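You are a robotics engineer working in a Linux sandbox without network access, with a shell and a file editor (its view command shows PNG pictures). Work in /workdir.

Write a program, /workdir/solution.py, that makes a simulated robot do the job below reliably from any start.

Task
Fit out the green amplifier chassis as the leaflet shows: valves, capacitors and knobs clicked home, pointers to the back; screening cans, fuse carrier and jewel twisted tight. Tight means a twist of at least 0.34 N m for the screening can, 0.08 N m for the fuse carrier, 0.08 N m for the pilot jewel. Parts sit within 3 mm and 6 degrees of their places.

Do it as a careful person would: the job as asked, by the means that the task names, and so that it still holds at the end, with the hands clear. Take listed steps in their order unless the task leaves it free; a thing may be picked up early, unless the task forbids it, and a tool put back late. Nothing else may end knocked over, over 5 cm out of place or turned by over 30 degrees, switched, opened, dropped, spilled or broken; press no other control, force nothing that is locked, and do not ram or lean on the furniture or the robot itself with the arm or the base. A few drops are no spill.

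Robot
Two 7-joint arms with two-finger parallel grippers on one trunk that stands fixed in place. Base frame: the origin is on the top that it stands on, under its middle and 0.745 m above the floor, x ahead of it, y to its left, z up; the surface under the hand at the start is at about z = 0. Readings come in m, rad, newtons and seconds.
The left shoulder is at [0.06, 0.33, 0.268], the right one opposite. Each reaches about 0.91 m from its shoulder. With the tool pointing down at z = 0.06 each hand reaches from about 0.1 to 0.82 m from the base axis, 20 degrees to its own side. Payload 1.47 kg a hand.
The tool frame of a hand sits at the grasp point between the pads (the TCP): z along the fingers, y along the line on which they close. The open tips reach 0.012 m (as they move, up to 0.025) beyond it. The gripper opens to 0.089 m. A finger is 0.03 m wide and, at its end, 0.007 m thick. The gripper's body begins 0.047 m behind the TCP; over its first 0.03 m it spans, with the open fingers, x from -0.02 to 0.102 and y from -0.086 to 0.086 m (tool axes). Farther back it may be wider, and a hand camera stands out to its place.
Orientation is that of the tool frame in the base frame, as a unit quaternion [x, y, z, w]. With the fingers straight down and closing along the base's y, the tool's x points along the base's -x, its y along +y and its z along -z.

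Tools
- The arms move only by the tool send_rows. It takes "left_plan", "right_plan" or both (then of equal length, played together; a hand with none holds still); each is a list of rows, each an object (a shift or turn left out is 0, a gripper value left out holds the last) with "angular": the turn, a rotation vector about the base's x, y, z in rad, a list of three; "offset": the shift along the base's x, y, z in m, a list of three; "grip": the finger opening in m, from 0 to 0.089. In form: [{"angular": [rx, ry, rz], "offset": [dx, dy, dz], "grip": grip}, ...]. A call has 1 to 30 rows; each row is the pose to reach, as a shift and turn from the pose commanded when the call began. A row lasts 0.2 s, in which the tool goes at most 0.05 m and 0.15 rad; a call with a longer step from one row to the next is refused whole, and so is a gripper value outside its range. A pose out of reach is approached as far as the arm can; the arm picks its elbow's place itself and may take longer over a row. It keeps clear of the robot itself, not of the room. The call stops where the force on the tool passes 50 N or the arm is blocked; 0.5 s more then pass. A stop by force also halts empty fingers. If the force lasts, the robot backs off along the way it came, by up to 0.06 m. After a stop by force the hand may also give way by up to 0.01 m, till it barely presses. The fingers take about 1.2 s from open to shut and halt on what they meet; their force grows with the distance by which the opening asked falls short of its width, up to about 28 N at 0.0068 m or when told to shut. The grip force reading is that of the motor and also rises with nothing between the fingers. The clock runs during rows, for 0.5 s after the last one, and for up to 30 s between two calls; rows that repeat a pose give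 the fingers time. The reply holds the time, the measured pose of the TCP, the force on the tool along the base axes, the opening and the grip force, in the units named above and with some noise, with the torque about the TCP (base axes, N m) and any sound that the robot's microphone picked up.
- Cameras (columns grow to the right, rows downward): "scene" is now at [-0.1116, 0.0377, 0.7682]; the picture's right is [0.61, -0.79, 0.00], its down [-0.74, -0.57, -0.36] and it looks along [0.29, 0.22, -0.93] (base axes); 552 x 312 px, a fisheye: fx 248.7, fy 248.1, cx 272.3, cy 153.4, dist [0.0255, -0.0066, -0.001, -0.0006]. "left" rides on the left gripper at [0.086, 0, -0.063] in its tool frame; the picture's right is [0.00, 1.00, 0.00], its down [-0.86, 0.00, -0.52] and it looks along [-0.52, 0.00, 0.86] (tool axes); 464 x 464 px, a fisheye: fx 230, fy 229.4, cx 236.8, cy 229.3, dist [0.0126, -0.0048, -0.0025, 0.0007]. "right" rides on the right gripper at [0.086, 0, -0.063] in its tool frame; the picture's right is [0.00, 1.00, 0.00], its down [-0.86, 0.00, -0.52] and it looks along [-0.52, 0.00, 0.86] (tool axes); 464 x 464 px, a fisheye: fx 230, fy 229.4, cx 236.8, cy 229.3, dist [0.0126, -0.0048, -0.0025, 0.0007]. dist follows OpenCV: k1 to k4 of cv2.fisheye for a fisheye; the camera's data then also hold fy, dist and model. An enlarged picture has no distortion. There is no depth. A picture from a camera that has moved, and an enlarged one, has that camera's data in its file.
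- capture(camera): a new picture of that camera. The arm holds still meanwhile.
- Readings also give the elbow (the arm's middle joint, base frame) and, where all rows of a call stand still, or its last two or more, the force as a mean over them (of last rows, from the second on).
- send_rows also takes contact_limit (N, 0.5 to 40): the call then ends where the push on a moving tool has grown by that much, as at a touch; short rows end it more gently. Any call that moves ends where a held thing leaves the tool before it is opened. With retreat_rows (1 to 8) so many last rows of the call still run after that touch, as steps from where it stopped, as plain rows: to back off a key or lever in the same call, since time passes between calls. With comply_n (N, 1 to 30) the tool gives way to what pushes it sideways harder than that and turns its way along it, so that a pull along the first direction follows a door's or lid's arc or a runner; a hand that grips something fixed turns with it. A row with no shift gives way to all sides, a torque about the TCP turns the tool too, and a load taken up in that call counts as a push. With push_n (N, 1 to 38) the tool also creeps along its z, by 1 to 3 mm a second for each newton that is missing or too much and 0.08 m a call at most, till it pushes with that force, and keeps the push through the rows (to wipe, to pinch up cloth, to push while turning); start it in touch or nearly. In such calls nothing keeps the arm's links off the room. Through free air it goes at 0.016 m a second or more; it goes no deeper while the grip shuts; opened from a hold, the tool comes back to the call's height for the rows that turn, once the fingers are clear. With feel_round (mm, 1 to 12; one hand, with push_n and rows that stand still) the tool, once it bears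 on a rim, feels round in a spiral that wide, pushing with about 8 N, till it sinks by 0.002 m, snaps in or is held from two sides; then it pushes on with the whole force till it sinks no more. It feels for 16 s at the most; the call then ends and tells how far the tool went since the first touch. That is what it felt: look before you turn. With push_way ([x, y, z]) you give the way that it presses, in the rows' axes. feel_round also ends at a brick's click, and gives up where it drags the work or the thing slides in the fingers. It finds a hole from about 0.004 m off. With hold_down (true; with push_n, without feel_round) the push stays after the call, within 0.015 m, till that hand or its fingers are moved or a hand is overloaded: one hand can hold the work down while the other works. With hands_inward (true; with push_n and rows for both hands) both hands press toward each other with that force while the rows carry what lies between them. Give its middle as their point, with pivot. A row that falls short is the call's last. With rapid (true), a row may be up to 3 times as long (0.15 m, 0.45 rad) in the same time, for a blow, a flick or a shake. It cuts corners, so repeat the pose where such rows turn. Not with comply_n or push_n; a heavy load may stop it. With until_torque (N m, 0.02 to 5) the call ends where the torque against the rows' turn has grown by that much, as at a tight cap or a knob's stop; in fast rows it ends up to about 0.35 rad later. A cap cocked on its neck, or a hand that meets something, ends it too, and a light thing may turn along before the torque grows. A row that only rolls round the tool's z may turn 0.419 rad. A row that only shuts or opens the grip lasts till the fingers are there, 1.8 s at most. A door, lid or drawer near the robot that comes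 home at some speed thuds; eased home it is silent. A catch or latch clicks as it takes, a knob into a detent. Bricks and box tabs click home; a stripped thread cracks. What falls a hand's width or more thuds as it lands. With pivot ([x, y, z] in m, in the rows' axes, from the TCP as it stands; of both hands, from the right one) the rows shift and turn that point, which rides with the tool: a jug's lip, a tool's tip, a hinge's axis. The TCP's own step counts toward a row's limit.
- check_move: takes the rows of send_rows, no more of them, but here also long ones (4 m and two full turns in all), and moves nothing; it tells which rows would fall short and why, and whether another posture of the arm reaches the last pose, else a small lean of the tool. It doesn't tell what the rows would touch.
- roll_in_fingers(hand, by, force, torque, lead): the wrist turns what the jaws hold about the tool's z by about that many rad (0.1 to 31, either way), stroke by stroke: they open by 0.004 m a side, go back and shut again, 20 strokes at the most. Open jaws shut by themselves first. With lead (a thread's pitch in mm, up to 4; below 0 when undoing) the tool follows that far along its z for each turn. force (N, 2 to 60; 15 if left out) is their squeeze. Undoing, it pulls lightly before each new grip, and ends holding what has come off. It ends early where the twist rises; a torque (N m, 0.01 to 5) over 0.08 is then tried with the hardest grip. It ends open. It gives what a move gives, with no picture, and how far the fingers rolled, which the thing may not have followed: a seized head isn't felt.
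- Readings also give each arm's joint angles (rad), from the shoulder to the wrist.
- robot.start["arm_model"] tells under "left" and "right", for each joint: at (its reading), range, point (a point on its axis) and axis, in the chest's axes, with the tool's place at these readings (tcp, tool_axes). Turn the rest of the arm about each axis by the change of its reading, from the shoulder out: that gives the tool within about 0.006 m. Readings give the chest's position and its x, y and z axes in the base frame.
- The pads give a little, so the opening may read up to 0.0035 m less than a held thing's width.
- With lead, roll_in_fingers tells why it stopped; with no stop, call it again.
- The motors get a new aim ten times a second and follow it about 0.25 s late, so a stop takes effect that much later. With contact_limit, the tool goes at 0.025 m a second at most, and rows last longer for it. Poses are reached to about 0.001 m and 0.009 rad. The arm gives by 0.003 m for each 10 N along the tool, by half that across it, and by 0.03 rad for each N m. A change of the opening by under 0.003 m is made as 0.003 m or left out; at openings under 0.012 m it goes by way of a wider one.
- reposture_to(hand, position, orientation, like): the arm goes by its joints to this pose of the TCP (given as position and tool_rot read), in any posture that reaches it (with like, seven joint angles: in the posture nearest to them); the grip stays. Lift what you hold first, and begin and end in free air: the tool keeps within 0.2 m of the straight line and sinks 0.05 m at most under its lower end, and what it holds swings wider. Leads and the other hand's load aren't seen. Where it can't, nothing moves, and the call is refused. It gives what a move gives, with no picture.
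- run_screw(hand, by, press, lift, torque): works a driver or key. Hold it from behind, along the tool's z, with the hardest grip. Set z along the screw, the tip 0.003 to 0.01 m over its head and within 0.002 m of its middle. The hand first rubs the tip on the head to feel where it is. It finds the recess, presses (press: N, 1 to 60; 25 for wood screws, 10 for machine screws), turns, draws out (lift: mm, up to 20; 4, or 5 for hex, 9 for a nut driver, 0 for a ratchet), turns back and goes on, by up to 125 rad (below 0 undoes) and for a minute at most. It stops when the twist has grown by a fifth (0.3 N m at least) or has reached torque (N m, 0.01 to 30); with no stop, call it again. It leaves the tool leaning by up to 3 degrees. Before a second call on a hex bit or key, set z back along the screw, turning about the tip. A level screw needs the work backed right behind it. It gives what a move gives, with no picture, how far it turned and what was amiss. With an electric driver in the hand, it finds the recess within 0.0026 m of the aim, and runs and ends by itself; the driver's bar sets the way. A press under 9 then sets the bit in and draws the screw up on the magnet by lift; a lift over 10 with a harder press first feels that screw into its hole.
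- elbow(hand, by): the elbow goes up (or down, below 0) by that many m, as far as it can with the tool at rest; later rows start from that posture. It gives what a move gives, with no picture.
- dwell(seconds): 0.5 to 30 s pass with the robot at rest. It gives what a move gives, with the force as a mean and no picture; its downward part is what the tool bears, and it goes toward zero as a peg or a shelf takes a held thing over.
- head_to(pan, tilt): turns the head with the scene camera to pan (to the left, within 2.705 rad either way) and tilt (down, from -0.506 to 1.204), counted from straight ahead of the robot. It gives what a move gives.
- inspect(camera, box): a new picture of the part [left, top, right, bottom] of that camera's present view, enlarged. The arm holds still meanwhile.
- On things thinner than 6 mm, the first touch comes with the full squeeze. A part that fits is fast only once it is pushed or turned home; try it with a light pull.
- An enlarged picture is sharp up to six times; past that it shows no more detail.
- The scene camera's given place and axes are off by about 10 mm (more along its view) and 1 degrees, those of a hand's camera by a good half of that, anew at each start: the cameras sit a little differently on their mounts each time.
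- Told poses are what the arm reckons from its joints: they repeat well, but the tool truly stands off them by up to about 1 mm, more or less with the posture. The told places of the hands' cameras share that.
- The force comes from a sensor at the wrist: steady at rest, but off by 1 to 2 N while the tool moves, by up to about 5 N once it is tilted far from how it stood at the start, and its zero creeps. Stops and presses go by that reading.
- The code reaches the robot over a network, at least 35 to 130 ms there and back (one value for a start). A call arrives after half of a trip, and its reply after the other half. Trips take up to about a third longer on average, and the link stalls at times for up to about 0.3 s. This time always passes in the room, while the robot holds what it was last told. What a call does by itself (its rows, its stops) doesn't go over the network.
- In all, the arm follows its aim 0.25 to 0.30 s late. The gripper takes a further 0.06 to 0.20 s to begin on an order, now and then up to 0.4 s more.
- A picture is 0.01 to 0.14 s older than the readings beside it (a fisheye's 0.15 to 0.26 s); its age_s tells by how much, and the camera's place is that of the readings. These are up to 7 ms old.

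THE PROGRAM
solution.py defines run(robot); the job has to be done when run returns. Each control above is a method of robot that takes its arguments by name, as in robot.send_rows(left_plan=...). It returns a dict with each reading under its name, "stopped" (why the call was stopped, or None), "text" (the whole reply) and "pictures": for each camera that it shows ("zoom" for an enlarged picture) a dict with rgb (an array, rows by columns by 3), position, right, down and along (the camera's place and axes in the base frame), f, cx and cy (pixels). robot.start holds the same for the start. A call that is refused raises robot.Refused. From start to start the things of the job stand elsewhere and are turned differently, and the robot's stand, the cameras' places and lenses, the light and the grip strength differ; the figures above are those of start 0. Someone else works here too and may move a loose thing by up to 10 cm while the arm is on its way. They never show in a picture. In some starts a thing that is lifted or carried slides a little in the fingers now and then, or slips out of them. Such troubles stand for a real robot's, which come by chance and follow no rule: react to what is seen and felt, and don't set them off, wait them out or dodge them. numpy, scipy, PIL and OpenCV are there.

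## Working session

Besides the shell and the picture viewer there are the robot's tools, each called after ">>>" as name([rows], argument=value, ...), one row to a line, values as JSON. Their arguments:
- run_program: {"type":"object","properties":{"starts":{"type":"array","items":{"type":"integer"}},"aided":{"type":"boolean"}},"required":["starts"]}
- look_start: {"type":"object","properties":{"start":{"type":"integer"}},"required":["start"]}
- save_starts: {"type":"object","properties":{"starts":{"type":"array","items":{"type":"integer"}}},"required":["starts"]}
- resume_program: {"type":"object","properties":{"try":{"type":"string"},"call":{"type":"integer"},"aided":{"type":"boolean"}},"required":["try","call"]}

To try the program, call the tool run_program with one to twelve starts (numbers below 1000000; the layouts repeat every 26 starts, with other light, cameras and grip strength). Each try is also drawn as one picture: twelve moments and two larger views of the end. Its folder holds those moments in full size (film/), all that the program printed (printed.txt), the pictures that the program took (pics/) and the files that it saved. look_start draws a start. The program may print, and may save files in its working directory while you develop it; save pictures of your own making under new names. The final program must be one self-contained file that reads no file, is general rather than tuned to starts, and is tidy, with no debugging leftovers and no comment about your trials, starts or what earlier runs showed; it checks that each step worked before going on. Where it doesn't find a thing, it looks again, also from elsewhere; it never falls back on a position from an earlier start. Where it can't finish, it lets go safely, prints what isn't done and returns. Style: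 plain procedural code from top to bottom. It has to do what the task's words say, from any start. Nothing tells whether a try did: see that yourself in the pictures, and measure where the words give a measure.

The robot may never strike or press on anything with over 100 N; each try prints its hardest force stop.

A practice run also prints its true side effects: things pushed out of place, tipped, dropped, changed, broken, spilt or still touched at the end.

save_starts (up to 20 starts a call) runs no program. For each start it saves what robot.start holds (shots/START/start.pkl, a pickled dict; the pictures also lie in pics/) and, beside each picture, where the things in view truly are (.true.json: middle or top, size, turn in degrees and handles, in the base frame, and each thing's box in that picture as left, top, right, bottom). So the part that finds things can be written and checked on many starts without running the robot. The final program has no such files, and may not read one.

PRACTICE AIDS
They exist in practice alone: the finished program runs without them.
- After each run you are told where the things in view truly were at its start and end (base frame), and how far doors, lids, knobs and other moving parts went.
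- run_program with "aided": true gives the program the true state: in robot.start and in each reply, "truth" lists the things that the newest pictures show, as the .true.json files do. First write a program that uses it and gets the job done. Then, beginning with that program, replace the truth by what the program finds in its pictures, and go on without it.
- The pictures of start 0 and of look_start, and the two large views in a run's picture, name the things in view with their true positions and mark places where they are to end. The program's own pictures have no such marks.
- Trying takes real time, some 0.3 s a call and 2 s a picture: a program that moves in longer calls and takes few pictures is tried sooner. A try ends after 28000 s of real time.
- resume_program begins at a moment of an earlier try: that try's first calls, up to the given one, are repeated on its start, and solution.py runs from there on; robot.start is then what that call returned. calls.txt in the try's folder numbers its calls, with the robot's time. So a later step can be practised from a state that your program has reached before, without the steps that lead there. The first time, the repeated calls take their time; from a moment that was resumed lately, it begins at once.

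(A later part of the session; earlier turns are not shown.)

```bash
cd /workdir; cat dev/src/e_camera.py dev/src/f_bench.py dev/src/g_parts.py
```

```text
# ---------------------------------------------------------------- cameras

def told_view(picture):
    view = dict(picture, eye=np.array(picture['position'], float))
    view['axes'] = np.stack([picture['right'], picture['down'], picture['along']], -1).astype(float)
    return view


def corrected(view, correction):
    return dict(view, eye=view['eye'] + view['axes'] @ correction[:3], axes=view['axes'] @ turn(correction[3:6]))


def note_mounts(pictures):
    for hand in HANDS:
        view, (position, axes) = told_view(pictures[hand]), pose_of(hand)
        MOUNTS[hand] = dict(view, eye=axes.T @ (view['eye'] - position), axes=axes.T @ view['axes'])


def view_from(hand, position, axes):
    """The hand camera's view with the tool at this pose, without a picture."""
    mount = MOUNTS[hand]
    return dict(mount, eye=position + axes @ mount['eye'], axes=axes @ mount['axes'])


def project(view, points):
    local = (points - view['eye']) @ view['axes']
    if view.get('model') != 'fisheye':
        return local[..., :2] / local[..., 2:].clip(1e-3) * view['f'] + (view['cx'], view['cy'])
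    angle = np.arctan2(np.linalg.norm(local[..., :2], axis=-1, keepdims=True), local[..., 2:])
    radius = angle * np.polyval([*view['dist'][::-1], 1], angle ** 2)
    return unit(local[..., :2]) * radius * (view['f'], view['fy']) + (view['cx'], view['cy'])


def sample(image, pixels):
    """The image's values at pixel positions (rows, columns, 2); 0 outside it."""
    pixels = pixels.astype(np.float32)
    return cv2.remap(image, pixels[..., 0], pixels[..., 1], cv2.INTER_LINEAR)


def grid(middle, axes, half, step):
    """Points (rows, columns, 3) on the plane through the middle along the first two axes."""
    count = np.round(np.broadcast_to(half, 2) / step).astype(int)
    x, y = np.meshgrid(np.arange(-count[0], count[0] + 1) * step, np.arange(-count[1], count[1] + 1) * step)
    return middle + x[..., None] * axes[:, 0] + y[..., None] * axes[:, 1]


def photograph(hand, box=None):
    """A picture of the hand's camera, placed by the tool's pose and the calibrated mount."""
    reply = call('inspect', camera=hand, box=box) if box else call('capture', camera=hand)
    view = view_from(hand, *pose_of(hand))
    return dict(reply['pictures']['zoom' if box else hand], eye=view['eye'], axes=view['axes'],
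                gripper=gripper_solids(hand))


def zoom(hand, point, half):
    """An enlarged picture of what lies within about half of the point, or None if that is out of view."""
    view = view_from(hand, *pose_of(hand))
    u, v = project(view, point)
    size = np.clip(view['f'] * half / np.linalg.norm(point - view['eye']), 20, 150)
    height, width = view['rgb'].shape[:2]
    if not (10 < u < width - 10 and 10 < v < height - 10):
        return None
    u, v = np.clip(u, size, width - size), np.clip(v, size, height - size)
    return photograph(hand, [int(u - size), int(v - size), int(u + size), int(v + size)])


def go_and_settle(hand, joints, pose=None):
    if not travel(hand, joints, pose):
        return False
    call('dwell', seconds=0.5)
    return True


def in_sight(eyes, point, solids):
    """Whether no solid stands between each eye and the point."""
    share = np.linspace(0, 1, 40)[:, None]
    first = point + 0.025 * unit(eyes - point)
    return clearance(first[:, None] + share * (eyes - first)[:, None], 0.004 + 0.008 * (1 - share[:, 0]), solids) > 0


def viewpoints(hand, point, reach, side, but, used):
    """Postures, best first, that put the camera about this far from the point, near to this side of it
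    and away from the eyes that were used before."""
    sides = [UP] + [vec(np.sin(off) * np.cos(a), np.sin(off) * np.sin(a), np.cos(off))
                    for off in np.radians([16, 32, 46, 58]) for a in np.arange(16) * np.pi / 8]
    eyes = np.array([point + reach * more * s for s in sides for more in (1, 1.3, 1.7)
                     if all(s @ unit(eye - point) < 0.93 for eye in used)])
    eyes = eyes[in_sight(eyes, point, obstacles(hand, but))]
    mount, now, options = MOUNTS[hand], pose_of(hand)[1], []
    for eye in eyes:
        cost = 3 * np.arccos(min(1, unit(eye - point) @ side)) + 1.5 * np.log(np.linalg.norm(eye - point) / reach)
        for axes in frame(point - eye) @ about_z(np.arange(12) * np.pi / 6) @ about_y(0.12):
            position = eye - axes @ mount['eye']
            if np.linalg.norm(position - 0.25 * axes[:, 2] - SHOULDER[hand]) < 0.7:
                options.append((cost + 0.3 * np.linalg.norm(turn_between(now, axes)), position, axes))
    options.sort(key=lambda option: option[0])
    balls, solids, found = tool_balls(hand), obstacles(hand), []
    for cost, position, axes in options:
        if len(found) >= 12 or (len(found) >= 5 and cost > min(f[0] for f in found)):
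            break
        if clearance(position + balls[:, :3] @ axes.T, balls[:, 3], solids) > 0.025:
            joints, ease = best_posture(hand, position, axes, balls, solids, 0.015, joints_of(hand))
            if joints is not None:
                found.append((cost + ease, joints))
    return [joints for _, joints in sorted(found, key=lambda f: f[0])]


def look_at(hand, point, reach, side=UP, but=(), used=()):
    return any(go_and_settle(hand, joints) for joints in viewpoints(hand, point, reach, side, but, used)[:5])
# ---------------------------------------------------------------- the chassis and the calibration

SOCKETS = PLACES['footed valve'] + PLACES['small valve']
VANTAGES = [                                # the tool's yaw and lean, and the camera's place in bench mm
    (1.6, 0.1, 0, -10, 376), (1.6, 0, 85, -40, 226), (0.1, 0, 100, -20, 236), (-1.5, 0, -40, 10, 236),
    (-1.5, 0, 60, 0, 336), (-3.0, 0, 40, -20, 236), (0.1, 0, -30, -20, 236), (-3.0, 0.5, -100, -20, 296),
    (-1.5, 0, 100, 10, 236), (0.8, 0.5, 130, 70, 276), (-0.8, 0.5, 150, -70, 276), (0, 0.6, 220, 0, 276),
    (2.4, 0, 70, -30, 236), (-2.3, 0, 70, 10, 236),
]


def match_chassis(view, middle, half, step, yaws):
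    """Origin and yaw of the chassis, roughly, from its green top and its light sockets; or None."""
    points = grid(vec(*middle[:2], 0.066), np.eye(3), half, step)
    red, green, blue = np.log(sample(view['rgb'], project(view, points)) + np.float32(8)).transpose(2, 0, 1)
    greenness = green - (red + blue) / 2
    image = np.dstack([((greenness - np.median(greenness)) / 0.14).clip(-0.2, 1), green])
    best = (0.55, None)
    for yaw in yaws:
        x, y, _ = (grid(np.zeros(3), np.eye(3), 0.212, step) @ about_z(yaw) / MM).transpose(2, 0, 1)
        top, rim = (np.abs(x) < 160) & (np.abs(y) < 85), (np.abs(x) < 182) & (np.abs(y) < 107)
        light, dark = [np.any([np.hypot(x - s[0], y - s[1]) < 14 for s in group], 0)
                       for group in (SOCKETS[3:], SOCKETS[:3])]
        painted = top & ~light & ~dark & ~((np.abs(x) > 78) & (y > 28))
        pattern = np.dstack([painted / painted.sum() - (rim & ~top) / (rim & ~top).sum(),
                             0.2 * (light / light.sum() - dark / dark.sum())])
        _, score, _, (u, v) = cv2.minMaxLoc(cv2.matchTemplate(image, pattern.astype(np.float32), cv2.TM_CCORR))
        if score > best[0]:
            best = (score, (points[v + len(x) // 2, u + len(x) // 2] * (1, 1, 0), yaw))
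    return best[1]


def find_chassis():
    for pan, tilt in ((0.5, 1.0), (0.0, 0.9), (1.0, 0.9), (-0.5, 0.9), (0.5, 0.7)):
        call('head_to', pan=pan, tilt=tilt)
        view = told_view(call('capture', camera='scene')['pictures']['scene'])
        found = match_chassis(view, vec(0.45, 0.1), (0.55, 0.7), 0.004, np.radians(np.arange(-180, 180, 3)))
        if found:
            set_bench(*found)
            return True
    return False


def find_socket(view, place, reach):
    """Where the ring of contacts of this socket shows in the plane of its top, or None."""
    step, octal = 0.0002, place[2] > 14
    if octal:
        dots = [(8.7 * np.cos(a), 8.7 * np.sin(a), 1.6) for a in np.arange(8) * np.pi / 4]
    else:
        dots = [(6.1 * np.cos(a), 6.1 * np.sin(a), 1.05) for a in np.arange(9) * np.pi / 5] + [(0, 0, 2.8)]
    half = 0.0124 if octal else 0.009
    flat = grid(np.zeros(3), np.eye(3), half, step) / MM
    pattern = sum(((r - np.hypot(flat[..., 0] - x, flat[..., 1] - y)) / 0.4 + 0.5).clip(0, 1) for x, y, r in dots)
    middle = on_bench(place[0], place[1], place[3])
    patch = sample(view['rgb'][..., 1], project(view, grid(middle, BENCH['axes'], half + reach, step)))
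    match = cv2.matchTemplate(patch.astype(np.float32), (pattern if octal else -pattern).astype(np.float32),
                              cv2.TM_CCOEFF_NORMED)
    _, best, _, (u, v) = cv2.minMaxLoc(match)
    if best < 0.6 or min(u, v) == 0 or max(u, v) == len(match) - 1:
        return None
    return middle + BENCH['axes'] @ vec(u - len(match) // 2, v - len(match) // 2, 0) * step


def go_to_vantage(hand, yaw, lean, *eye):
    axes = about_z(BENCH['yaw'] + yaw) @ about_y(np.pi - lean)
    position = on_bench(*eye) - axes @ MOUNTS[hand]['eye']
    joints, _ = best_posture(hand, position, axes, tool_balls(hand), obstacles(hand), 0.015, joints_of(hand))
    return joints is not None and go_and_settle(hand, joints)


def sight_sockets(hand, sockets):
    """Those of the sockets that the camera finds from where it is: each with its view and its direction."""
    sightings = []
    for group in (SOCKETS[:3], SOCKETS[3:]):
        wanted = [place for place in group if place in sockets]
        view = wanted and zoom(hand, on_bench(group[1][0], -8, 77), 0.075)
        for place in wanted if view else ():
            seen = find_socket(view, place, 0.02)
            if seen is not None:
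                sightings.append((view, unit((seen - view['eye']) @ view['axes']), place))
    return sightings


def adjust(sightings, slack):
    """The changes to the camera's mount and to the bench frame that suit the sightings, each within about
    its slack (a shift and a turn of either); None if the sightings disagree."""
    def misses(x):
        shift, turned, errors = BENCH['origin'] + x[6:9], about_z(BENCH['yaw'] + x[9]), []
        for view, direction, place in sightings:
            view = corrected(view, x)
            local = (shift + turned @ vec(place[0], place[1], place[3]) * MM - view['eye']) @ view['axes']
            errors.append(np.cross(local, direction) / 0.0003)
        return np.r_[np.ravel(errors), x / np.repeat(slack, (3, 3, 2, 1, 1))]
    fit = least_squares(misses, np.zeros(10), loss='soft_l1', x_scale=0.01)
    return fit.x if 0.0003 * np.median(np.abs(fit.fun[:-10])) < 0.0007 else None


def calibrate(hand):
    """Look at the sockets from several sides, to correct the camera's mount and to settle the bench frame."""
    sightings, views = [], 0
    for vantage in VANTAGES:
        if views >= 7 and len(sightings) >= 3.5 * views:
            break
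        if not go_to_vantage(hand, *vantage):
            continue
        if not sightings:
            yaws = BENCH['yaw'] + np.radians(np.arange(-6, 7))
            set_bench(*match_chassis(photograph(hand), BENCH['origin'], 0.27, 0.002, yaws)
                      or (BENCH['origin'], BENCH['yaw']))
        sightings += sight_sockets(hand, SOCKETS)
        views += 1
    change = adjust(sightings, (0.006, 0.012, 0.05, 0.0003, 0.1)) if len(sightings) >= 8 else None
    if change is None:
        return False
    MOUNTS[hand] = corrected(MOUNTS[hand], change)
    set_bench(BENCH['origin'] + change[6:9], BENCH['yaw'] + change[9])
    return True


def follow_chassis(hand):
    """Measure the empty sockets again. If the chassis was pushed, the bench frame and the fitted parts go along."""
    fitted, sightings, eyes = [part for part in PARTS if part.get('fitted')], [], []
    empty = [place for place in SOCKETS
             if all(np.linalg.norm(in_bench(part['at'])[:2] - place[:2]) > 10 for part in fitted)]
    while len(eyes) < 4 and look_at(hand, on_bench(np.mean(empty, 0)[0], -8, 77), 0.19, UP, (), eyes):
        eyes.append(view_from(hand, *pose_of(hand))['eye'])
        sightings += sight_sockets(hand, empty)
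    change = adjust(sightings, (1e-5, 1e-5, 0.02, 1e-4, 0.03)) if len(sightings) >= 3 else None
    dbg('  CHASSIS', len(eyes), len(sightings), change is not None and (change[6:9] / MM, np.degrees(change[9])))
    if change is not None and np.linalg.norm(change[6:8]) + 0.13 * abs(change[9]) > 0.0008:
        places = [in_bench(part['at']) for part in fitted]
        kept = {name: BENCH['solids'][name] for name in ('leaflet', 'leaflet foot') if name in BENCH['solids']}
        set_bench(BENCH['origin'] + change[6:9], BENCH['yaw'] + change[9])
        BENCH['solids'].update(kept)
        for part, place in zip(fitted, places):
            part['at'] = on_bench(*place)


def find_leaflet(views):
    """Place the leaflet by the step in brightness along its foot and its sides. False if it does not show."""
    def contrast(stands, edge, inward):
        solids = [leaflet(*stand, 0) for stand in stands]
        middles, axes, steps = np.array([s[0] for s in solids]), np.array([s[1] for s in solids]), []
        for view in views:
            inner, outer = (sample(blur(view['rgb'][..., 0], 0.7), project(
                view, middles[:, None] + (edge + side * inward) @ axes.transpose(0, 2, 1) * MM)) for side in (4, -4))
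            steps.append(np.log((inner + 8) / (outer + 8)).clip(-0.1, 0.4) * (outer > 35) * (inner > 35))
        scores = np.max(steps, 0).mean(1) + np.mean(steps, (0, 2))
        return stands[scores.argmax()], scores.max()

    foot = np.array([(x, 0, -150) for x in range(-120, 121, 6)])
    sides = np.array([(x, 0, z) for x in (-210, 210) for z in range(-145, 0, 6)])
    (_, y, yaw), found = contrast([(0, y, yaw) for y in range(-40, 41) for yaw in np.arange(-20, 21) * 0.008], foot, UP)
    stand, seen = contrast([(x, y + x * np.tan(yaw), yaw) for x in range(-130, 131)], sides, -sides * (1 / 210, 0, 0))
    if min(found, seen) > 0.25:
        middle, axes, half = BENCH['solids']['leaflet'] = leaflet(*stand, 3)
        level = frame(UP, axes[:, 0])
        BENCH['solids']['leaflet foot'] = (middle * (1, 1, 0) + 0.015 * level[:, 1], level, vec(half[0], 0.088, 0.003))
    return min(found, seen) > 0.25


# ---------------------------------------------------------------- the parts

def turned(*profile):
    """The corners of a body of revolution, from (radius, height) pairs in mm."""
    ring = about_z(np.arange(24) * np.pi / 12)[:, :, 0]
    return np.vstack([radius * ring + height * UP for radius, height in profile]) * MM


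def prism(low, high, *half_outline):
    return np.array([(x, side * y, z) for x, y in half_outline for side in (1, -1) for z in (low, high)]) * MM


# A part's own frame has its origin in the middle of its underside, z up, and x along a knob's pointer.
# Its shape is a stack of convex pieces, each of one material.
SHAPES = {
    'knob': [('cream', turned((11.4, 0), (11.4, 5.5))),
             ('cream', prism(5.5, 21, (-12, 6.4), (5.3, 6.4), (16.7, 0.8))),
             ('line', prism(21, 21.1, (0, 0.8), (15.5, 0.8)))],
    'jewel': [('mirror', turned((11.3, 0), (11.3, 14))), ('metal', turned((11.3, 14), (11.3, 14.1))),
              ('red', turned((9.2, 14.1), (8, 18), (5, 21.3), (1, 22.7)))],
    'fuse': [('metal', turned((3, 0), (3, 10.7))), ('black', turned((3.7, 10.7), (3.7, 18))),
             ('black', turned((11.5, 18), (11.5, 30.3), (10, 31.3)))],
    'capacitor': [('blue', turned((16, 0), (17.3, 1.4), (17.3, 68.6), (16, 70))),
                  ('disc', turned((13.5, 70), (13.5, 70.1)))],
    'small valve': [('pins', turned((6.5, 0), (6.5, 6))),
                    ('glass', turned((9, 6), (10.4, 8), (10.4, 47), (9, 51.5), (6, 54.6), (2, 56)))],
    'can': [('mirror', turned((14.6, 0), (14.6, 0.1))), ('metal', turned((14.6, 0.1), (14.6, 69.4))),
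            ('mirror', turned((14.6, 69.4), (14.6, 69.5)))],
    'footed valve': [('pins', turned((3.8, 0), (9.8, 2), (9.8, 13.3))),
                     ('foot', turned((15.6, 13.3), (16.3, 14.1), (16.3, 39.3))),
                     ('glass', turned((15.1, 39.3), (15.1, 76.7), (13.6, 81.6), (9.4, 85.5), (3.3, 87.7)))],
}
HULLS = {                                   # mm: radius and heights of the cylinders that hold a part
    'knob': [(11.5, 0, 5.5), (6, 5.5, 21)], 'jewel': [(11.4, 0, 15), (8, 15, 23)], 'fuse': [(3.7, 0, 18), (11.7, 18, 31.3)],
    'capacitor': [(17.5, 0, 70)], 'small valve': [(6.5, 0, 6), (10.5, 6, 56)], 'can': [(14.8, 0, 69.5)],
    'footed valve': [(10, 0, 12.5), (16.2, 12.5, 90)],
}
RACK_HOLES = {'small valve': [(-223.5, y, 21) for y in (-75, -5, 65)],      # bench mm of the underside
              'footed valve': [(-291.5, y, 15) for y in (-75, -5, 65)]}


def height_of(kind):
    return HULLS[kind][-1][2] * MM


def middle_of(part):
    return part['at'] + part['axes'][:, 2] * height_of(part['kind']) / 2


def placed(kind, middle, axes):
    return {'kind': kind, 'at': middle - axes[:, 2] * height_of(kind) / 2, 'axes': axes}


def shifted(part, shift, spin, pivot):
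    return dict(part, at=pivot + shift + spin @ (part['at'] - pivot), axes=spin @ part['axes'])


def corners_of(part):
    return part['at'] + np.vstack([corners for _, corners in SHAPES[part['kind']]]) @ part['axes'].T


def part_solids(part):
    at, axes = part['at'], part['axes']
    solids = [(at + axes[:, 2] * (low + high) / 2 * MM, axes, vec(radius, (high - low) / 2) * MM)
              for radius, low, high in HULLS[part['kind']]]
    if part['kind'] == 'knob':
        solids.append((at + axes @ vec(2.4, 0, 13.3) * MM, axes, vec(14.4, 6.4, 7.7) * MM))
    return solids


def part_balls(part):
    """The part as a set of small balls on its outside."""
    balls = []
    for radius, low, high in HULLS[part['kind']]:
        heights = np.linspace(low + 2, high - 2, int((high - low) / 14) + 2)
        balls += [turned(*[(radius - 2, z) for z in heights])[::3]]
    if part['kind'] == 'knob':
        balls += [prism(8, 19, (-10, 4.4), (14.7, 0))]
    centres = part['at'] + np.vstack(balls) @ part['axes'].T
    return np.c_[centres, np.full(len(centres), 0.002)]


def floor_under(point):
    """The height of the table, the board, the rack or the chassis under this point."""
    x, y, _ = in_bench(point)
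    tops = [z1 for x0, x1, y0, y1, _, z1 in (BOXES[name] for name in ('board', 'rack', 'chassis'))
            if x0 < x < x1 and y0 < y < y1]
    return max(tops, default=0) * MM


def rest_turns(kind, count):
    """The ways in which a loose part can lie or stand, in so many headings."""
    yaws = about_z(np.arange(count) * 2 * np.pi / count)
    if kind == 'knob':
        return np.array([yaw @ turn([lean, 0, 0]) for lean in (0, 1.8, -1.8, np.pi) for yaw in yaws[::2]])
    lying = {'fuse': (np.pi / 2, 1.15), 'jewel': (np.pi / 2, 2.29)}.get(kind, (np.pi / 2,))
    standing = {'footed valve': (), 'small valve': (0,)}.get(kind, (0, np.pi))
    return np.array([yaw @ about_y(lean) for lean in lying for yaw in yaws] + [about_y(lean) for lean in standing])
```

```bash
cd /workdir; cat dev/src/h_vision.py
```

```text
# ---------------------------------------------------------------- seeing the parts

# The looks of a pixel are its brightness, its red and its blue against its green, and its contrast
# with its neighbours, all as logarithms after balancing the picture. Each entry is mean and spread.
GROUNDS = {
    'table': ((4.80, -0.03, -0.04, -3.8), (0.20, 0.020, 0.025, 0.45)),
    'board': ((4.86, 0.19, -0.24, -3.8), (0.20, 0.022, 0.045, 0.50)),
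    'rack': ((5.03, 0.23, -0.46, -3.6), (0.22, 0.040, 0.085, 0.55)),
    'label': ((5.05, 0.07, -0.22, -3.2), (0.25, 0.035, 0.050, 1.00)),
    'block': ((5.05, 0.23, -0.40, -3.6), (0.22, 0.040, 0.085, 0.55)),
    'chassis': ((4.30, -0.20, -0.18, -3.5), (0.25, 0.070, 0.070, 0.60)),
}
MATERIALS = {
    'cream': ((5.02, 0.07, -0.19, -2.5), (0.30, 0.040, 0.055, 0.9)),
    'line': ((4.30, 0.07, -0.12, -0.7), (0.40, 0.040, 0.050, 0.5)),
    'black': ((3.62, 0.05, -0.04, -2.2), (0.33, 0.045, 0.045, 1.0)),
    'metal': ((5.02, 0.02, -0.06, -2.6), (0.27, 0.035, 0.040, 0.8)),
    'shaded': ((3.75, 0.24, -0.40, -2.2), (0.33, 0.055, 0.090, 0.9)),
    'disc': ((5.00, 0.10, -0.11, -2.8), (0.30, 0.080, 0.085, 1.0)),
    'glass': ((4.72, 0.09, -0.15, -1.9), (0.28, 0.085, 0.115, 0.6)),
    'pins': ((4.50, 0.05, -0.12, -1.2), (0.60, 0.060, 0.075, 0.6)),
    'red': ((4.23, 1.25, -0.11, -1.9), (0.25, 0.250, 0.080, 1.0)),
    'brown': ((4.20, 0.64, -0.43, -3.0), (0.25, 0.120, 0.120, 0.9)),
    'blue': ((4.35, -0.33, 0.42, -3.2), (0.22, 0.110, 0.100, 0.8)),
}
ANYTHING = ((4.6, 0.05, -0.1, -2.6), (0.7, 0.22, 0.22, 1.2))
TO_LOOKS = np.float32([[1 / 3, 1, 0], [1 / 3, -1, -1], [1 / 3, 0, 1]])


def pierce(eye, rays, solid):
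    """How far each ray runs until it enters the solid; infinite where it misses it."""
    middle, axes, half = solid
    start, along = (eye - middle) @ axes, rays @ axes + 1e-12
    ends = (-half[[0, -2, -1]] - start) / along, (half[[0, -2, -1]] - start) / along
    near, far = np.minimum(*ends).max(-1), np.maximum(*ends).min(-1)
    if len(half) == 2:
        a, b = (along[..., :2] ** 2).sum(-1), along[..., :2] @ start[:2]
        root = np.sqrt((b * b - a * (start[:2] @ start[:2] - half[0] ** 2)).clip(0))
        near, far = np.maximum(near, (-b - root) / a), np.minimum(far, (root - b) / a)
    return np.where((near < far) & (near > 0), near, np.inf)


def rays_of(view, pixels):
    flat = (pixels - vec(view['cx'], view['cy'])) / view['f']
    return unit(np.concatenate([flat, np.ones(flat.shape[:-1] + (1,))], -1) @ view['axes'].T)


def gripper_solids(hand):
    """The fingers and the palm, as far as the hand's own camera sees them."""
    (position, axes), half = pose_of(hand), gap_of(hand) / 2
    tip = fingertip(2 * half)
    boxes = [((0, 0, -0.085), (0.03, 0.09, 0.04))]
    for s in (1, -1):
        boxes += [((0, s * (half + 0.008), tip - 0.025), (0.0155, 0.008, 0.0255)),
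                  ((0, s * (half + 0.03), -0.04), (0.018, 0.028, 0.03))]
    return [(position + axes @ middle, axes, vec(*size)) for middle, size in boxes]


def deviation(looks, burnt, mean):
    """How the looks differ from a mean. A burnt-out colour is taken to be as bright as the others suggest,
    and may have lost its contrast."""
    off, some = looks - np.float32(mean), burnt.any(-1)
    colours = off[some, :3] @ np.linalg.inv(TO_LOOKS)
    off[some, :3] = np.where(burnt[some], colours.max(-1, keepdims=True), colours) @ TO_LOOKS
    off[burnt[..., 1], 3] = off[burnt[..., 1], 3].clip(0)
    return off


def fit_of(looks, burnt, model, glare=0):
    """The logarithm of how well the looks suit a model, with room for outliers. With glare, a burnt-out
    pixel may hardly be brighter than the model."""
    off, spread = deviation(looks, burnt, model[0]), np.float32(model[1])
    fit = -5 * np.log1p(off ** 2 @ spread ** -2 / 6) - np.log(spread).sum()
    return fit + burnt[..., :2] @ np.log(spread[1:3] / 0.1) - glare * burnt[..., 1] * (off[..., 0] - 0.05).clip(0)


def blur(image, sigma):
    return cv2.GaussianBlur(np.float32(image), (0, 0), sigma)


def grounds_in(view, gripper):
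    """A coarse map of the view: the distance to the fixed thing in each pixel, and which ground it is."""
    rays = rays_of(view, np.dstack(np.meshgrid(*[(np.arange(100) + 0.5) * len(view['rgb']) / 100 - 0.5] * 2)))
    depth, ground = -view['eye'][2] / rays[..., 2].clip(None, -0.01), np.zeros((100, 100), int)
    others = [solid for part in PARTS if part.get('fitted') for solid in part_solids(part)]
    for name, solid in [*BENCH['solids'].items(), *enumerate(others + gripper)]:
        run = pierce(view['eye'], rays, solid)
        ground[run < depth] = list(GROUNDS).index(name) if name in GROUNDS else -1
        depth = np.minimum(depth, run)
    x, y, _ = in_bench(view['eye'] + depth[..., None] * rays).transpose(2, 0, 1)
    return depth, np.where((y > -370) & (np.abs(x) < 700), ground, -1)


def balance(looks, burnt, ground, step):
    """The smooth offset by which light and camera shift the looks of the known grounds."""
    coarse, burnt = (cv2.resize(np.float32(image), (100, 100), interpolation=cv2.INTER_AREA) for image in (looks, burnt))
    off = deviation(coarse, burnt > 0.5, np.float32(list(GROUNDS.values()))[ground, 0])
    weight = (ground >= 0) / (1 + np.exp(3 * off[..., 3]))
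    if weight.sum() < 20:
        return 0
    local = whole = np.median(off[weight > 0.5 * weight.max()], 0)
    for _ in range(3):
        trust = weight / (1 + (((off - local) / (0.3, 0.03, 0.04, 0.6)) ** 2).sum(-1)) ** 2
        sigma = 0.018 / step / len(looks) * 100
        local = (blur(off * trust[..., None], sigma) + 0.004 * whole) / (blur(trust, sigma)[..., None] + 0.004)
    return cv2.resize(np.float32(local * (1, 1, 1, 0)), looks.shape[:2])


def study(picture, point, half, step):
    """The picture redrawn to face the point at step metres a pixel, with each material's evidence."""
    count, reach = int(half / step), np.linalg.norm(point - picture['eye'])
    view = dict(eye=picture['eye'], axes=frame(point - picture['eye'], picture['axes'][:, 0]), f=reach / step,
                cx=count, cy=count, step=step)
    source = project(picture, grid(point, view['axes'], count * step, step))
    view['rgb'], size = sample(picture['rgb'], source), (2 * count + 1,) * 2
    inside = ((source > 3) & (source < len(picture['rgb']) - 4)).all(-1)
    depth, ground = grounds_in(view, picture['gripper'])
    ground[cv2.resize(np.float32(inside), (100, 100), interpolation=cv2.INTER_AREA) < 0.99] = -1
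    logs = np.log(blur(view['rgb'], 0.8) + 8)
    down, right = np.gradient(blur(logs, 0.0003 / step) * np.float32(MM / step), axis=(0, 1))
    slope = np.sqrt((right ** 2 + down ** 2).mean(-1))
    looks, burnt = np.dstack([logs @ TO_LOOKS, np.log(blur(slope, 0.0007 / step) + 0.01)]), view['rgb'] >= 250
    looks -= balance(looks, burnt, ground, step)
    ground = cv2.resize(ground, size, interpolation=cv2.INTER_NEAREST)
    plain = fit_of(looks, burnt, ANYTHING) - 2.5 * (ground >= 0)
    for k, model in enumerate(GROUNDS.values()):
        near = cv2.dilate(np.uint8(ground == k), np.ones((int(0.008 / step),) * 2)) > 0
        plain[near] = np.maximum(plain[near], fit_of(looks[near], burnt[near], model, 60))
    most = np.where(ground < 0, 0.5, 3) * inside
    evidence = {name: np.float32((fit_of(looks, burnt, model) - plain).clip(-3 * inside, most))
                for name, model in MATERIALS.items()}
    evidence['foot'] = np.max([evidence[name] for name in ('black', 'shaded', 'brown')], 0)
    evidence['mirror'], evidence[None] = 0.5 * evidence['metal'].clip(0), np.zeros(size, np.float32)
    noise = np.percentile(slope[inside], 25).clip(0.008, 0.04) if inside.any() else 0.04
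    edges = np.dstack([(right ** 2 - down ** 2).mean(-1), 2 * (right * down).mean(-1)])
    edges *= (inside / (slope ** 2 + (4 * noise) ** 2))[..., None]
    return dict(view, logs=logs, looks=looks, evidence=evidence, noise=noise, edges=edges, ground=ground,
                depth=cv2.resize(depth, size, interpolation=cv2.INTER_NEAREST) * inside)


def paint(view, part, size, scale=1.0, shift=0.0):
    """An image with the number of the part's piece seen in each pixel, or -1; and the pieces' pixels."""
    pieces = [corners for _, corners in SHAPES[part['kind']]]
    level = (view['eye'] - part['at']) @ part['axes'][:, 2]
    pixels = [np.float32(project(view, part['at'] + corners @ part['axes'].T) * scale + shift) for corners in pieces]
    image = np.full((size, size), -1, np.int8)
    for k in np.argsort([-abs(np.clip(level, c[:, 2].min(), c[:, 2].max()) - level) for c in pieces]):
        cv2.fillConvexPoly(image, np.int32(np.round(cv2.convexHull(pixels[k]) * 16)), int(k), shift=4)
    return image, pixels


def on_floor(view, kind, ray, axes, floor=None):
    """The part, turned like this, where the ray through its middle lets it rest."""
    height = -corners_of(placed(kind, np.zeros(3), axes))[:, 2].min()
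    if floor is None:
        floor = floor_under(view['eye'] + ray * (height + 0.006 - view['eye'][2]) / ray[2])
    return placed(kind, view['eye'] + ray * (height + floor - view['eye'][2]) / ray[2], axes)


def search(view, kind, point, reach, step, turns, most):
    """The likeliest poses, at most so many, of a part that rests within reach of the point."""
    scale, margin = view['step'] / step, int(0.62 * height_of(kind) / step) + int(0.008 / step)
    source = project(view, point) + grid(np.zeros(2), np.eye(2), margin + int(reach / step), 1) / scale
    colours = [view['evidence'][material] for material, _ in SHAPES[kind]]
    colours = np.dstack(colours + [np.max(colours, 0).clip(0)])
    colours, edges = [sample(cv2.blur(image, (round(1 / scale),) * 2), source) for image in (colours, view['edges'])]
    maps = []
    for axes in turns:
        part = on_floor(view, kind, unit(point - view['eye']), axes)
        pieces = paint(view, part, 2 * margin + 1, scale, margin - project(view, point) * scale)[0]
        down, right = np.gradient(blur(pieces >= 0, 0.8))
        rim = np.dstack([right ** 2 - down ** 2, 2 * right * down]) / (np.hypot(right, down)[..., None] + 1e-3)
        inner = np.float32(pieces[..., None] == np.arange(colours.shape[-1]))
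        inner[..., -1] = -1.0 * (blur(pieces >= 0, 0.003 / step) > 0.08) * (pieces < 0)
        maps.append(cv2.matchTemplate(colours, inner, cv2.TM_CCORR) * (step / MM) ** 2
                    + cv2.matchTemplate(edges, rim, cv2.TM_CCORR) * 20 * step / MM)
    maps, found = np.array(maps), []
    while len(found) < most and maps.max() > 0:
        k, v, u = np.unravel_index(maps.argmax(), maps.shape)
        found.append(dict(on_floor(view, kind, rays_of(view, source[v + margin, u + margin]), turns[k]),
                          score=maps.max()))
        sides = [0, 2] if kind == 'knob' else [2]
        alike = ((turns * turns[k]).sum(1)[:, sides] > 0.6).all(1) & (np.abs(turns[:, 2, 2] - turns[k, 2, 2]) < 0.1)
        near = int(0.45 * height_of(kind) / step) + 2
        maps[alike | (reach > 0.05), max(v - near, 0):v + near + 1, max(u - near, 0):u + near + 1] = 0
    return found


def leanings(view, part):
    """The pose itself, and the ways in which a long part may lean on the board's edge near there."""
    axis, middle, poses = part['axes'][:, 2], middle_of(part), [part]
    low, high = (floor_under(middle + side * 0.6 * height_of(part['kind']) * axis) for side in (-1, 1))
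    if abs(axis[2]) < 0.5 and abs(high - low) > 0.005:
        poses += [on_floor(view, part['kind'], unit(middle - view['eye']),
                           turn(np.cross(axis, UP) * lean * np.sign(high - low)) @ part['axes'], min(low, high))
                  for lean in (0.19, 0.32)]
    return poses


def outline(view, part):
    """Points on the part's visible edges, the edges' normals, and the evidence for an edge along these."""
    image, pixels = paint(view, part, len(view['rgb']))
    materials = [material for material, _ in SHAPES[part['kind']]] + [None]
    points, normals, pieces = [], [], []
    for k, (_, corners) in enumerate(SHAPES[part['kind']]):
        loop = cv2.convexHull(pixels[k], returnPoints=False)[:, 0]
        loop = np.r_[loop, loop[0]]
        sides = np.diff(pixels[k][loop], axis=0)
        length = np.r_[0, np.linalg.norm(sides, axis=1).cumsum()]
        at = np.arange(0.5, length[-1], 0.0012 / view['step'])
        points.append(np.transpose([np.interp(at, length, values) for values in corners[loop].T]))
        normals.append(unit(sides[np.searchsorted(length, at) - 1, ::-1] * (1, -1)))
        pieces += [k] * len(at)
    points, normals = part['at'] + np.vstack(points) @ part['axes'].T, np.vstack(normals)
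    on = project(view, points)
    probes = np.int32(np.round([on - 1.6 * normals, on + 1.6 * normals, on])).clip(0, len(image) - 1)
    inner, outer = image[probes[:2, :, 1], probes[:2, :, 0]]
    run = np.linalg.norm(points - view['eye'], axis=1)
    keep = (inner == pieces) & (outer != inner) & (run < view['depth'][probes[2, :, 1], probes[2, :, 0]] + 0.004)
    points, normals, on, inner, outer = points[keep], normals[keep], on[keep], inner[keep], outer[keep]
    if len(points) < 10:
        return None
    lines = on[:, None] + normals[:, None] * ALONG[:, None] * MM / view['step']
    across = normals[:, None, ::-1] * (1, -1) * 0.0004 / view['step']
    logs = sum(sample(view['logs'], lines + k * across) for k in (-2, -1, 0, 1, 2)) / 5
    contrast = np.sqrt((np.gradient(logs, ALONG, axis=1) ** 2).mean(-1)) / view['noise']
    edge = 0.7 * contrast ** 2 / (contrast ** 2 + 3 ** 2) + 0.15 * np.log1p(contrast / 5)
    evidence = np.array([sample(view['evidence'][material], lines) for material in materials])
    lead = (evidence[inner, np.arange(len(inner))] - evidence[outer, np.arange(len(inner))]).clip(-3, 3)
    region = 0.25 * (lead.cumsum(1) - lead / 2)
    return points, normals, edge, 4 * edge + 0.6 * (region - region.max(1, keepdims=True)).clip(-5)


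ALONG = np.arange(-20, 21) * 0.25           # mm across an edge


def refine(views, part, slack, axes=np.eye(3), pivot=None):
    """Move the part until its edges lie on those in the views. slack says how far its shift and its turn
    (along these axes, and about them at its middle or the pivot) may stray from the pose given."""
    both = np.kron(np.eye(2), axes)
    firm, total = both @ np.diag(1 / np.square(slack)) @ both.T, np.zeros(6)
    for window in (2.5, 1.2, 0.6, 0.35):
        slopes, scores, middle = [], [], middle_of(part) if pivot is None else pivot
        for view in views:
            seen = outline(view, part)
            if seen is not None:
                points, normals, _, score = seen
                moved = project(view, points[:, None] + 1e-4 * np.eye(3)) - project(view, points)[:, None]
                slope = (moved * normals[:, None]).sum(-1) / 1e-4 * view['step'] / MM
                slopes.append(np.c_[slope, np.cross(points - middle, slope)])
                scores.append(score)
        if not slopes:
            break
        slope, chance, change = np.vstack(slopes), np.exp(np.vstack(scores)), np.zeros(6)
        for _ in range(8):
            weight = chance * np.exp(-0.5 * ((ALONG - (slope @ change)[:, None]) / window) ** 2)
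            mass = weight.sum(1) + 1e-9
            trust = mass / (mass + 8 * window / 0.25) / (3 * (0.3 + window) ** 2)
            offset = weight @ ALONG / mass
            change = np.linalg.solve(slope.T * trust @ slope + firm, slope.T @ (trust * offset) - firm @ total)
        total += change
        part = shifted(part, change[:3], turn(change[3:]), middle)
    return part


def rate(views, part):
    """How well the part in this pose suits the views: its evidence in all, and per area and per edge."""
    area = colour = length = sharp = 1e-6
    for view in views:
        image, seen = paint(view, part, len(view['rgb']))[0], outline(view, part)
        if seen is not None:
            image[view['depth'] < np.linalg.norm(middle_of(part) - view['eye']) - 0.03] = -1
            for k, (material, _) in enumerate(SHAPES[part['kind']]):
                colour += view['evidence'][material][image == k].sum() * (view['step'] / MM) ** 2
            area += (image >= 0).sum() * (view['step'] / MM) ** 2
            length += len(seen[2])
            sharp += seen[2][:, np.abs(ALONG) < 0.3].max(1).clip(0, 1).sum()
    return dict(part, score=colour + 25 * (sharp - 0.45 * length), colour=colour / area, sharp=sharp / length)


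def ring_in(view, middle, axis, radius):
    """How plainly a circle of this radius shows on a face near this middle, from 0 to 1."""
    step = 0.0003
    face = blur(sample(view['logs'], project(view, grid(middle, frame(axis), 0.018, step))), 1)
    down, right = np.gradient(face * np.float32(MM / step), axis=(0, 1))
    edges = np.dstack([(right ** 2 - down ** 2).mean(-1), 2 * (right * down).mean(-1)])
    edges /= (right ** 2 + down ** 2).mean(-1, keepdims=True) + np.float32(1.5 * view['noise']) ** 2
    x, y = grid(np.zeros(2), np.eye(2), 0.014, step).transpose(2, 0, 1) + 1e-9
    band = (1 - np.abs(np.hypot(x, y) - radius) / 0.0006).clip(0)
    pattern = np.dstack([x * x - y * y, 2 * x * y]) * (band / band.sum() / (x * x + y * y))[..., None]
    return cv2.matchTemplate(edges, np.float32(pattern), cv2.TM_CCORR).max()
```

```bash
cd /workdir; cat dev/src/i_plan.py
```

```text
# ---------------------------------------------------------------- planning

ZONES = {                                   # mm: the stretch of a part's axis that the pads may hold
    'knob': (7, 21), 'jewel': (0, 14), 'fuse': (18, 31), 'capacitor': (2, 69), 'small valve': (10, 48),
    'can': (0, 69), 'footed valve': (42, 78),
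}
SEATED = {                                  # bench mm: the height of a fitted part's underside
    'knob': 65, 'jewel': 65, 'fuse': 64, 'capacitor': 63, 'small valve': 70, 'can': 64, 'footed valve': 64,
}
HEADINGS = np.arange(16) * np.pi / 8
LET_GO = 0.009                              # how much wider than a part the fingers open to release it


def wary_balls(gap):
    """The gripper with a margin: a slight one at the fingers and a wider one behind them."""
    balls = hand_balls(gap)
    balls[:, 3] += np.where(balls[:, 2] > -0.025, 0.0012, 0.005)
    return balls


def in_tool(part, position, axes):
    return {'kind': part['kind'], 'at': (part['at'] - position) @ axes, 'axes': axes.T @ part['axes']}


def in_base(held, position, axes):
    return {'kind': held['kind'], 'at': position + axes @ held['at'], 'axes': axes @ held['axes']}


def tool_for(held, part):
    """The tool pose that puts the held part into this pose."""
    axes = part['axes'] @ held['axes'].T
    return part['at'] - axes @ held['at'], axes


def holds_of(part, rough):
    """The stretches by which the pads can hold the part. Each has a frame, its ends along that frame's z,
    whether the part is wider below it, the spins about z at which the fingers may close, and a cost."""
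    kind, at, axes = part['kind'], part['at'], part['axes']
    if abs(axes[2, 2]) > 0.8:
        spins = np.arange(0, 24, 6 if kind == 'knob' else 1) * np.pi / 12
    else:
        rolls = np.arange(-4, 5) * 0.15 if rough > 1 else np.arange(-2, 3) * 0.2
        spins = np.arctan2(axes[2, 1], axes[2, 0]) + np.r_[rolls, rolls + np.pi]
    holds = [(at, axes, *ZONES[kind], kind == 'footed valve' or (kind == 'knob' and axes[2, 2] > 0.8), spins, 0)]
    if rough and kind == 'footed valve':
        holds.append((at, axes, 14, 40, False, spins, 0.2))
    elif rough > 1 and abs(axes[2, 2]) < 0.5 and kind != 'small valve':
        ends = frame(axes[:, 2], UP)[:, [1, 2, 0]]
        holds += [(middle_of(part) + aside * MM * ends[:, 0], ends, -3, 3, False, (0, np.pi), 0.05 * abs(aside))
                  for aside in ((0, 7, -7) if kind in ('can', 'capacitor') else (0,))]
    return holds


def pad_places(low, high, ledge, lean, least):
    """Where the fingertips may lie, across and along a stretch, for a tool that is this far off a straight
    grip from its top; and what each place costs."""
    along, beyond = (a.reshape(-1, 1) for a in np.meshgrid(np.arange(low - 12, high + 12, 2),
                                                           (-9, -7, -5, -3, -1.5, 0, 1.5, 3, 6, 9)))
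    line, sin, cos = np.arange(-20, 110), np.sin(lean), np.cos(lean)
    across = beyond * np.sign(round(sin, 3))
    depth = np.minimum(15 - np.abs(across * cos - (line - along) * sin),
                       19 - np.abs(across * sin + (line - along) * cos - 19))
    grasp = (depth / 3).clip(0, 1) * ((line >= low) & (line <= high))
    length = grasp.sum(1) + 1e-6
    cost = 8 / length + 0.008 * np.abs(grasp @ line / length - (low + 2 * high) / 3) + 0.01 * np.abs(beyond[:, 0] - 6 * abs(sin))
    good = (length >= least) & ~(ledge & ((depth > 0) & (line < low)).any(1))
    return across[good, 0] * MM, along[good, 0] * MM, cost[good]


def grips_of(part, leans, rough, skew=0):
    """The ways to take a part that leave the gripper room, one for each direction of the tool, with the
    places that the tool may take. With a skew the closing fingers turn the part by that angle."""
    aligned, grips = placed(part['kind'], middle_of(part), about_z(skew) @ part['axes']), []
    for at, own, low, high, ledge, spins, more in holds_of(aligned, rough):
        corners = (corners_of(aligned) - at) @ own
        corners = corners[(corners[:, 2] >= low * MM) | (not ledge)]
        for lean in leans:
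            across, along, costs = pad_places(low, high, ledge, lean, 2.5 if rough > 1 else 6)
            for spin in spins:
                spun, reach = own @ about_z(spin), corners @ about_z(spin)[:, 1]
                axes, width = spun @ about_y(np.pi - lean), np.ptp(reach)
                if axes[2, 2] < -0.4 and len(costs):
                    tips = np.c_[across, np.full(len(along), reach.min() + width / 2), along]
                    grips.append({'part': aligned, 'axes': axes, 'width': width, 'skew': abs(skew), 'costs': costs,
                                  'positions': at + tips @ spun.T - fingertip(width) * axes[:, 2],
                                  'cost': more + 2 * max(0, axes[2, 2] + 0.72) + 1.2 * abs(axes[2, 1]) + 2 * abs(skew)})
    return grips


def clear_places(grip, part, solids):
    """The places of a grip at which the fingers have room, open and shut: cost, position and opening."""
    shut, options = room_for(grip['positions'], grip['axes'], wary_balls(grip['width']), solids), {}
    free = np.flatnonzero(shut > 0)
    for wider, more in ((0.006, 0.6), (0.016, 0)) if len(free) else ():
        gap = min(0.089, grip['width'] + wider + 0.04 * grip['skew'])
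        room = room_for(grip['positions'][free], grip['axes'], wary_balls(gap), solids + part_solids(part))
        for k, least in zip(free, np.minimum(shut[free], room)):
            if least > 0:
                options[k] = (grip['costs'][k] + more - 80 * min(least, 0.003), grip['positions'][k], gap)
    return sorted(options.values(), key=lambda option: option[0])


def way_in(hand, position, axes, balls, solids, backs, carried=np.zeros((0, 4))):
    """The posture from which the tool can slide to a pose, the step back to there, and the cost; or None."""
    if any(apart((position, axes), pose) < 0.018 for pose in BARRED):
        return None
    joints, cost = best_posture(hand, position, axes, balls[:2], solids, 0.008, joints_of(hand))
    for back in backs if joints is not None else ():
        start = follow(hand, joints, position + back, axes)
        if (start is not None and arm_room(hand, start[None], np.vstack([balls, carried]), solids)[0] > 0.006
                and room_for(position + np.linspace(0, 1, 12)[:, None] * back, axes, balls, solids).min() > 0):
            return {'position': position, 'axes': axes, 'joints': start, 'back': back, 'cost': 0.3 * cost}
    return None


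def way_to_put(hand, held, width, goals, solids):
    """The best way to bring the held part down into one of the goal poses, or None."""
    if not goals:
        return None
    positions, axes = (np.array(values) for values in zip(*[tool_for(held, goal) for goal in goals]))
    balls = np.vstack([wary_balls(width), wary_balls(min(0.089, width + LET_GO))])
    room = room_for(positions, axes, balls, solids)
    costs, ways = vec(*[goal['cost'] for goal in goals]) - 80 * room.clip(None, 0.01), []
    for k in [k for k in np.argsort(costs) if room[k] > 0][:60]:
        if len(ways) >= 4 and costs[k] > min(way['cost'] for way in ways):
            break
        way = way_in(hand, positions[k], axes[k], balls, solids, np.outer((0.03, 0.05, 0.08, 0.11), UP), part_balls(held))
        if way:
            ways.append(dict(way, goal=goals[k], cost=way['cost'] + costs[k]))
    return min(ways, key=lambda way: way['cost'], default=None)


def seats(held, place):
    """The poses that the held part may have in its place. A knob must be held by the flats of its bar."""
    kind, yaws = held['kind'], np.arange(24) * np.pi / 12
    if kind == 'knob':
        yaws = [BENCH['yaw'] + np.pi / 2] if abs(held['axes'][1, 1]) > 0.99 else []
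    return [{'kind': kind, 'at': on_bench(*place[:2], SEATED[kind]), 'axes': about_z(yaw), 'cost': 0} for yaw in yaws]


def ease_of_taking(hand, spot, solids):
    """For each heading of a part's top, the cost of a grip from that side when the part lies at the spot."""
    return [best_posture(hand, spot + 0.05 * UP, axes, hand_balls(0.04), solids, 0.008)[1]
            for axes in about_z(HEADINGS) @ about_y(np.pi + 0.75)]


def free_spots(hand, part):
    """A few roomy, level spots within easy reach where the part can be put down, each with its costs."""
    spots = grid(on_bench(0, -70, 0), BENCH['axes'], (0.46, 0.2), 0.02).reshape(-1, 3)
    spots[:, 2] = [floor_under(spot) for spot in spots]
    x, y, _ = in_bench(spots).T
    x0, x1, y0, y1 = BOXES['board'][:4]
    to_edge = np.abs(np.max([x0 - x, x - x1, y0 - y, y - y1], 0)) * MM
    solids = obstacles(hand, [part, 'board'])
    room = np.min([distance(spots + 0.012 * UP, solid) for solid in solids], 0)
    away = np.linalg.norm(spots - part['at'], axis=1)
    cost = (4 * np.abs(np.linalg.norm((spots - SHOULDER[hand])[:, :2], axis=1) - 0.42) - 15 * room.clip(None, 0.11)
            + 0.7 * away + 0.5 * part.get('moves', 0) * (away < 0.1) + 0.2 * RANDOM.random(len(spots)))
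    cost[(room < 0.05) | (to_edge < (0.03 if height_of(part['kind']) < 0.04 else 0.05))] = np.inf
    found = []
    while len(found) < 5 and np.isfinite(cost.min()):
        found.append((spots[cost.argmin()], cost.min()))
        cost[np.linalg.norm(spots - found[-1][0], axis=1) < 0.11] = np.inf
    return [(spot, cost - found[0][1], ease_of_taking(hand, spot, solids)) for spot, cost in found]


def rests(held, width, spots, may_lie=True):
    """Poses in which the held part may be let go so that it is easier to fit: standing, if it can stand,
    or lying so that it can be taken from its top."""
    kind, goals, balls = held['kind'], [], np.vstack([wary_balls(width), wary_balls(min(0.089, width + LET_GO))])
    lean, pitches = np.arctan2(-held['axes'][0, 2], -held['axes'][2, 2]), {}
    if abs(held['axes'][1, 2]) < 0.7 and kind in ('knob', 'jewel', 'capacitor', 'can'):
        tilts = (0, 0.15, 0.3, 0.45, 0.56) if kind == 'knob' else (0,)
        pitches = {np.sign(lean) * tilt - lean: 2.5 * tilt ** 2 for tilt in tilts}
    if may_lie:
        pitches.update({np.sign(lean) * np.pi / 2 - lean: 2} if abs(held['axes'][1, 2]) < 0.7 else {0: 2, 0.4: 2, -0.4: 2})
    for pitch, cost in pitches.items():
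        tool = about_y(np.pi + pitch)
        level = in_base(held, np.zeros(3), tool)
        lowest = corners_of(level)[:, 2].min()
        drop = max(0, lowest - (balls[:, :3] @ tool[2] - balls[:, 3]).min() + 0.0002)
        if tool[2, 2] > -0.45 or drop > (0.007 if kind == 'knob' or cost else 0):
            continue
        for axes in about_z(HEADINGS) @ level['axes']:
            heading = np.cos(HEADINGS - np.arctan2(axes[1, 2], axes[0, 2])).argmax()
            for spot, more, ease in spots:
                later = 0.4 * min(ease[heading], 5) if axes[2, 2] < 0.7 else 0
                goals.append(dict(placed(kind, spot + (middle_of(level)[2] - lowest + drop) * UP, axes),
                                  cost=cost + more + later + 150 * drop + 2 * max(0, tool[2, 2] + 0.72)))
    return goals


def plan(hand, part, grips, goals_for):
    """The best of the grips from which the part can be brought into one of its goal poses, or None."""
    solids, puts, plans = obstacles(hand, [part]), {}, []
    telling = [0, 2] if part['kind'] == 'knob' else [2]
    for grip in sorted(grips, key=lambda grip: grip['cost'] + grip['costs'].min()):
        axes, middling = grip['axes'], grip['positions'][grip['costs'].argmin()]
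        if len(plans) >= 8:
            break
        if not len(postures(hand, middling + 0.02 * unit(SHOULDER[hand] - middling), axes)):
            continue
        along, misses = -0.07 * axes[:, 2], 0
        backs = [0.07 * unit(UP + unit(along)), along, 0.07 * UP, along * (1, 1, 0.4), 0.045 * UP, along * (0.7, 0.7, 0.3)]
        for cost, position, gap in clear_places(grip, part, solids):
            held = in_tool(grip['part'], position, axes)
            key = (*np.round(middle_of(held) / 0.003), *np.round(held['axes'][:, telling] * 20).ravel())
            if key in puts and puts[key] is None:
                continue
            pick = way_in(hand, position, axes, wary_balls(gap), solids + part_solids(part), backs)
            if pick:
                puts[key] = way_to_put(hand, held, grip['width'], goals_for(held, grip['width']), solids)
                if puts[key]:
                    plans.append(dict(pick, held=held, width=grip['width'], gap=gap, put=puts[key],
                                      cost=grip['cost'] + cost + pick['cost'] + puts[key]['cost']))
                    break
            misses += not pick
            if misses >= 4:
                break
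    return min(plans, key=lambda found: found['cost'], default=None)


def plan_fit(hand, part, place):
    """A grip from which the part can go straight into its place, the straighter the better."""
    most = 22.5 if part['kind'] == 'knob' else 60
    grips = grips_of(part, np.radians(np.arange(-most, most + 1, 7.5)), 0)
    for grip in grips:
        grip['cost'] += 0.8 * np.arccos(min(1, -grip['axes'][:, 2] @ part['axes'][:, 2]))
    return plan(hand, part, grips, lambda held, width: seats(held, place))


def plan_rest(hand, part):
    """A grip from which the part can be put down better. A short part is stood up if that can be done,
    and awkward grips are tried last."""
    spots, near, all_round = free_spots(hand, part), np.arange(-67.5, 68, 7.5), np.arange(-172.5, 181, 7.5)
    stages = [(all_round, 1, [0], False), (all_round, 2, [0], False)][:1 + part.get('moves', 0)]
    stages *= part['kind'] in ('knob', 'jewel')
    stages += [(near, 1, [0], True), (all_round, 1, [0], True), (all_round, 2, [0], True),
               (all_round[1::2], 2, (0.3, -0.3, 0.55, -0.55), True)]
    for leans, rough, skews, may_lie in stages:
        grips = [grip for skew in skews for grip in grips_of(part, np.radians(leans), rough, skew)]
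        found = plan(hand, part, grips, lambda held, width: rests(held, width, spots, may_lie))
        if found:
            return found
    return None


def way_to_push(hand, part, push, solids):
    """The best way to set the shut fingers down behind a part so that they can push it this far, or None."""
    foot, balls, ways = vec(*middle_of(part)[:2], corners_of(part)[:, 2].min() + 0.008), wary_balls(0), []
    for tilt in ((0, 0, 0), (0.2, 0, 0), (-0.2, 0, 0), (0, 0.2, 0), (0, -0.2, 0)):
        for axes in frame(-UP, push) @ turn(tilt) @ about_z(np.arange(4) * np.pi / 2):
            starts = foot - fingertip(0) * axes[:, 2] - np.arange(0.01, 0.08, 0.002)[:, None] * unit(push)
            start = starts[np.argmax(room_for(starts, axes, balls, part_solids(part)) > 0.002)]
            room = room_for(start + np.linspace(0, 1, 12)[:, None] * push, axes, balls, solids).min()
            if room > 0 and way_in(hand, start + push, axes, balls, solids, [0.07 * UP]):
                way = way_in(hand, start, axes, balls, solids + part_solids(part), [0.07 * UP])
                if way:
                    ways.append(dict(way, push=push, cost=way['cost'] + np.linalg.norm(tilt) - 100 * min(room, 0.005)))
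    return min(ways, key=lambda way: way['cost'], default=None)


def plan_push(hand, part):
    """A short push, along its length or across, that brings a part to where it can be gripped; or None."""
    at, solids, balls = part['at'], obstacles(hand, [part]), part_balls(part)
    heading = np.arctan2(part['axes'][1, 2], part['axes'][0, 2]) if abs(part['axes'][2, 2]) < 0.9 else BENCH['yaw']
    for length in (0.05, 0.1, 0.15):
        for push in length * about_z(heading + vec(0, 2, 1, 3) * np.pi / 2)[:, :, 0]:
            room = room_for(np.linspace(0, 1, 12)[:, None] * push, np.eye(3), balls, solids)
            level = floor_under(middle_of(part) + push) == floor_under(middle_of(part))
            way = level and room.min() > min(0, room[0]) - 0.003 and way_to_push(hand, part, push, solids)
            if way:
                part['at'] = at + push
                helps, part['at'] = plan_rest(hand, part), at
                if helps:
                    return way
    return None
```

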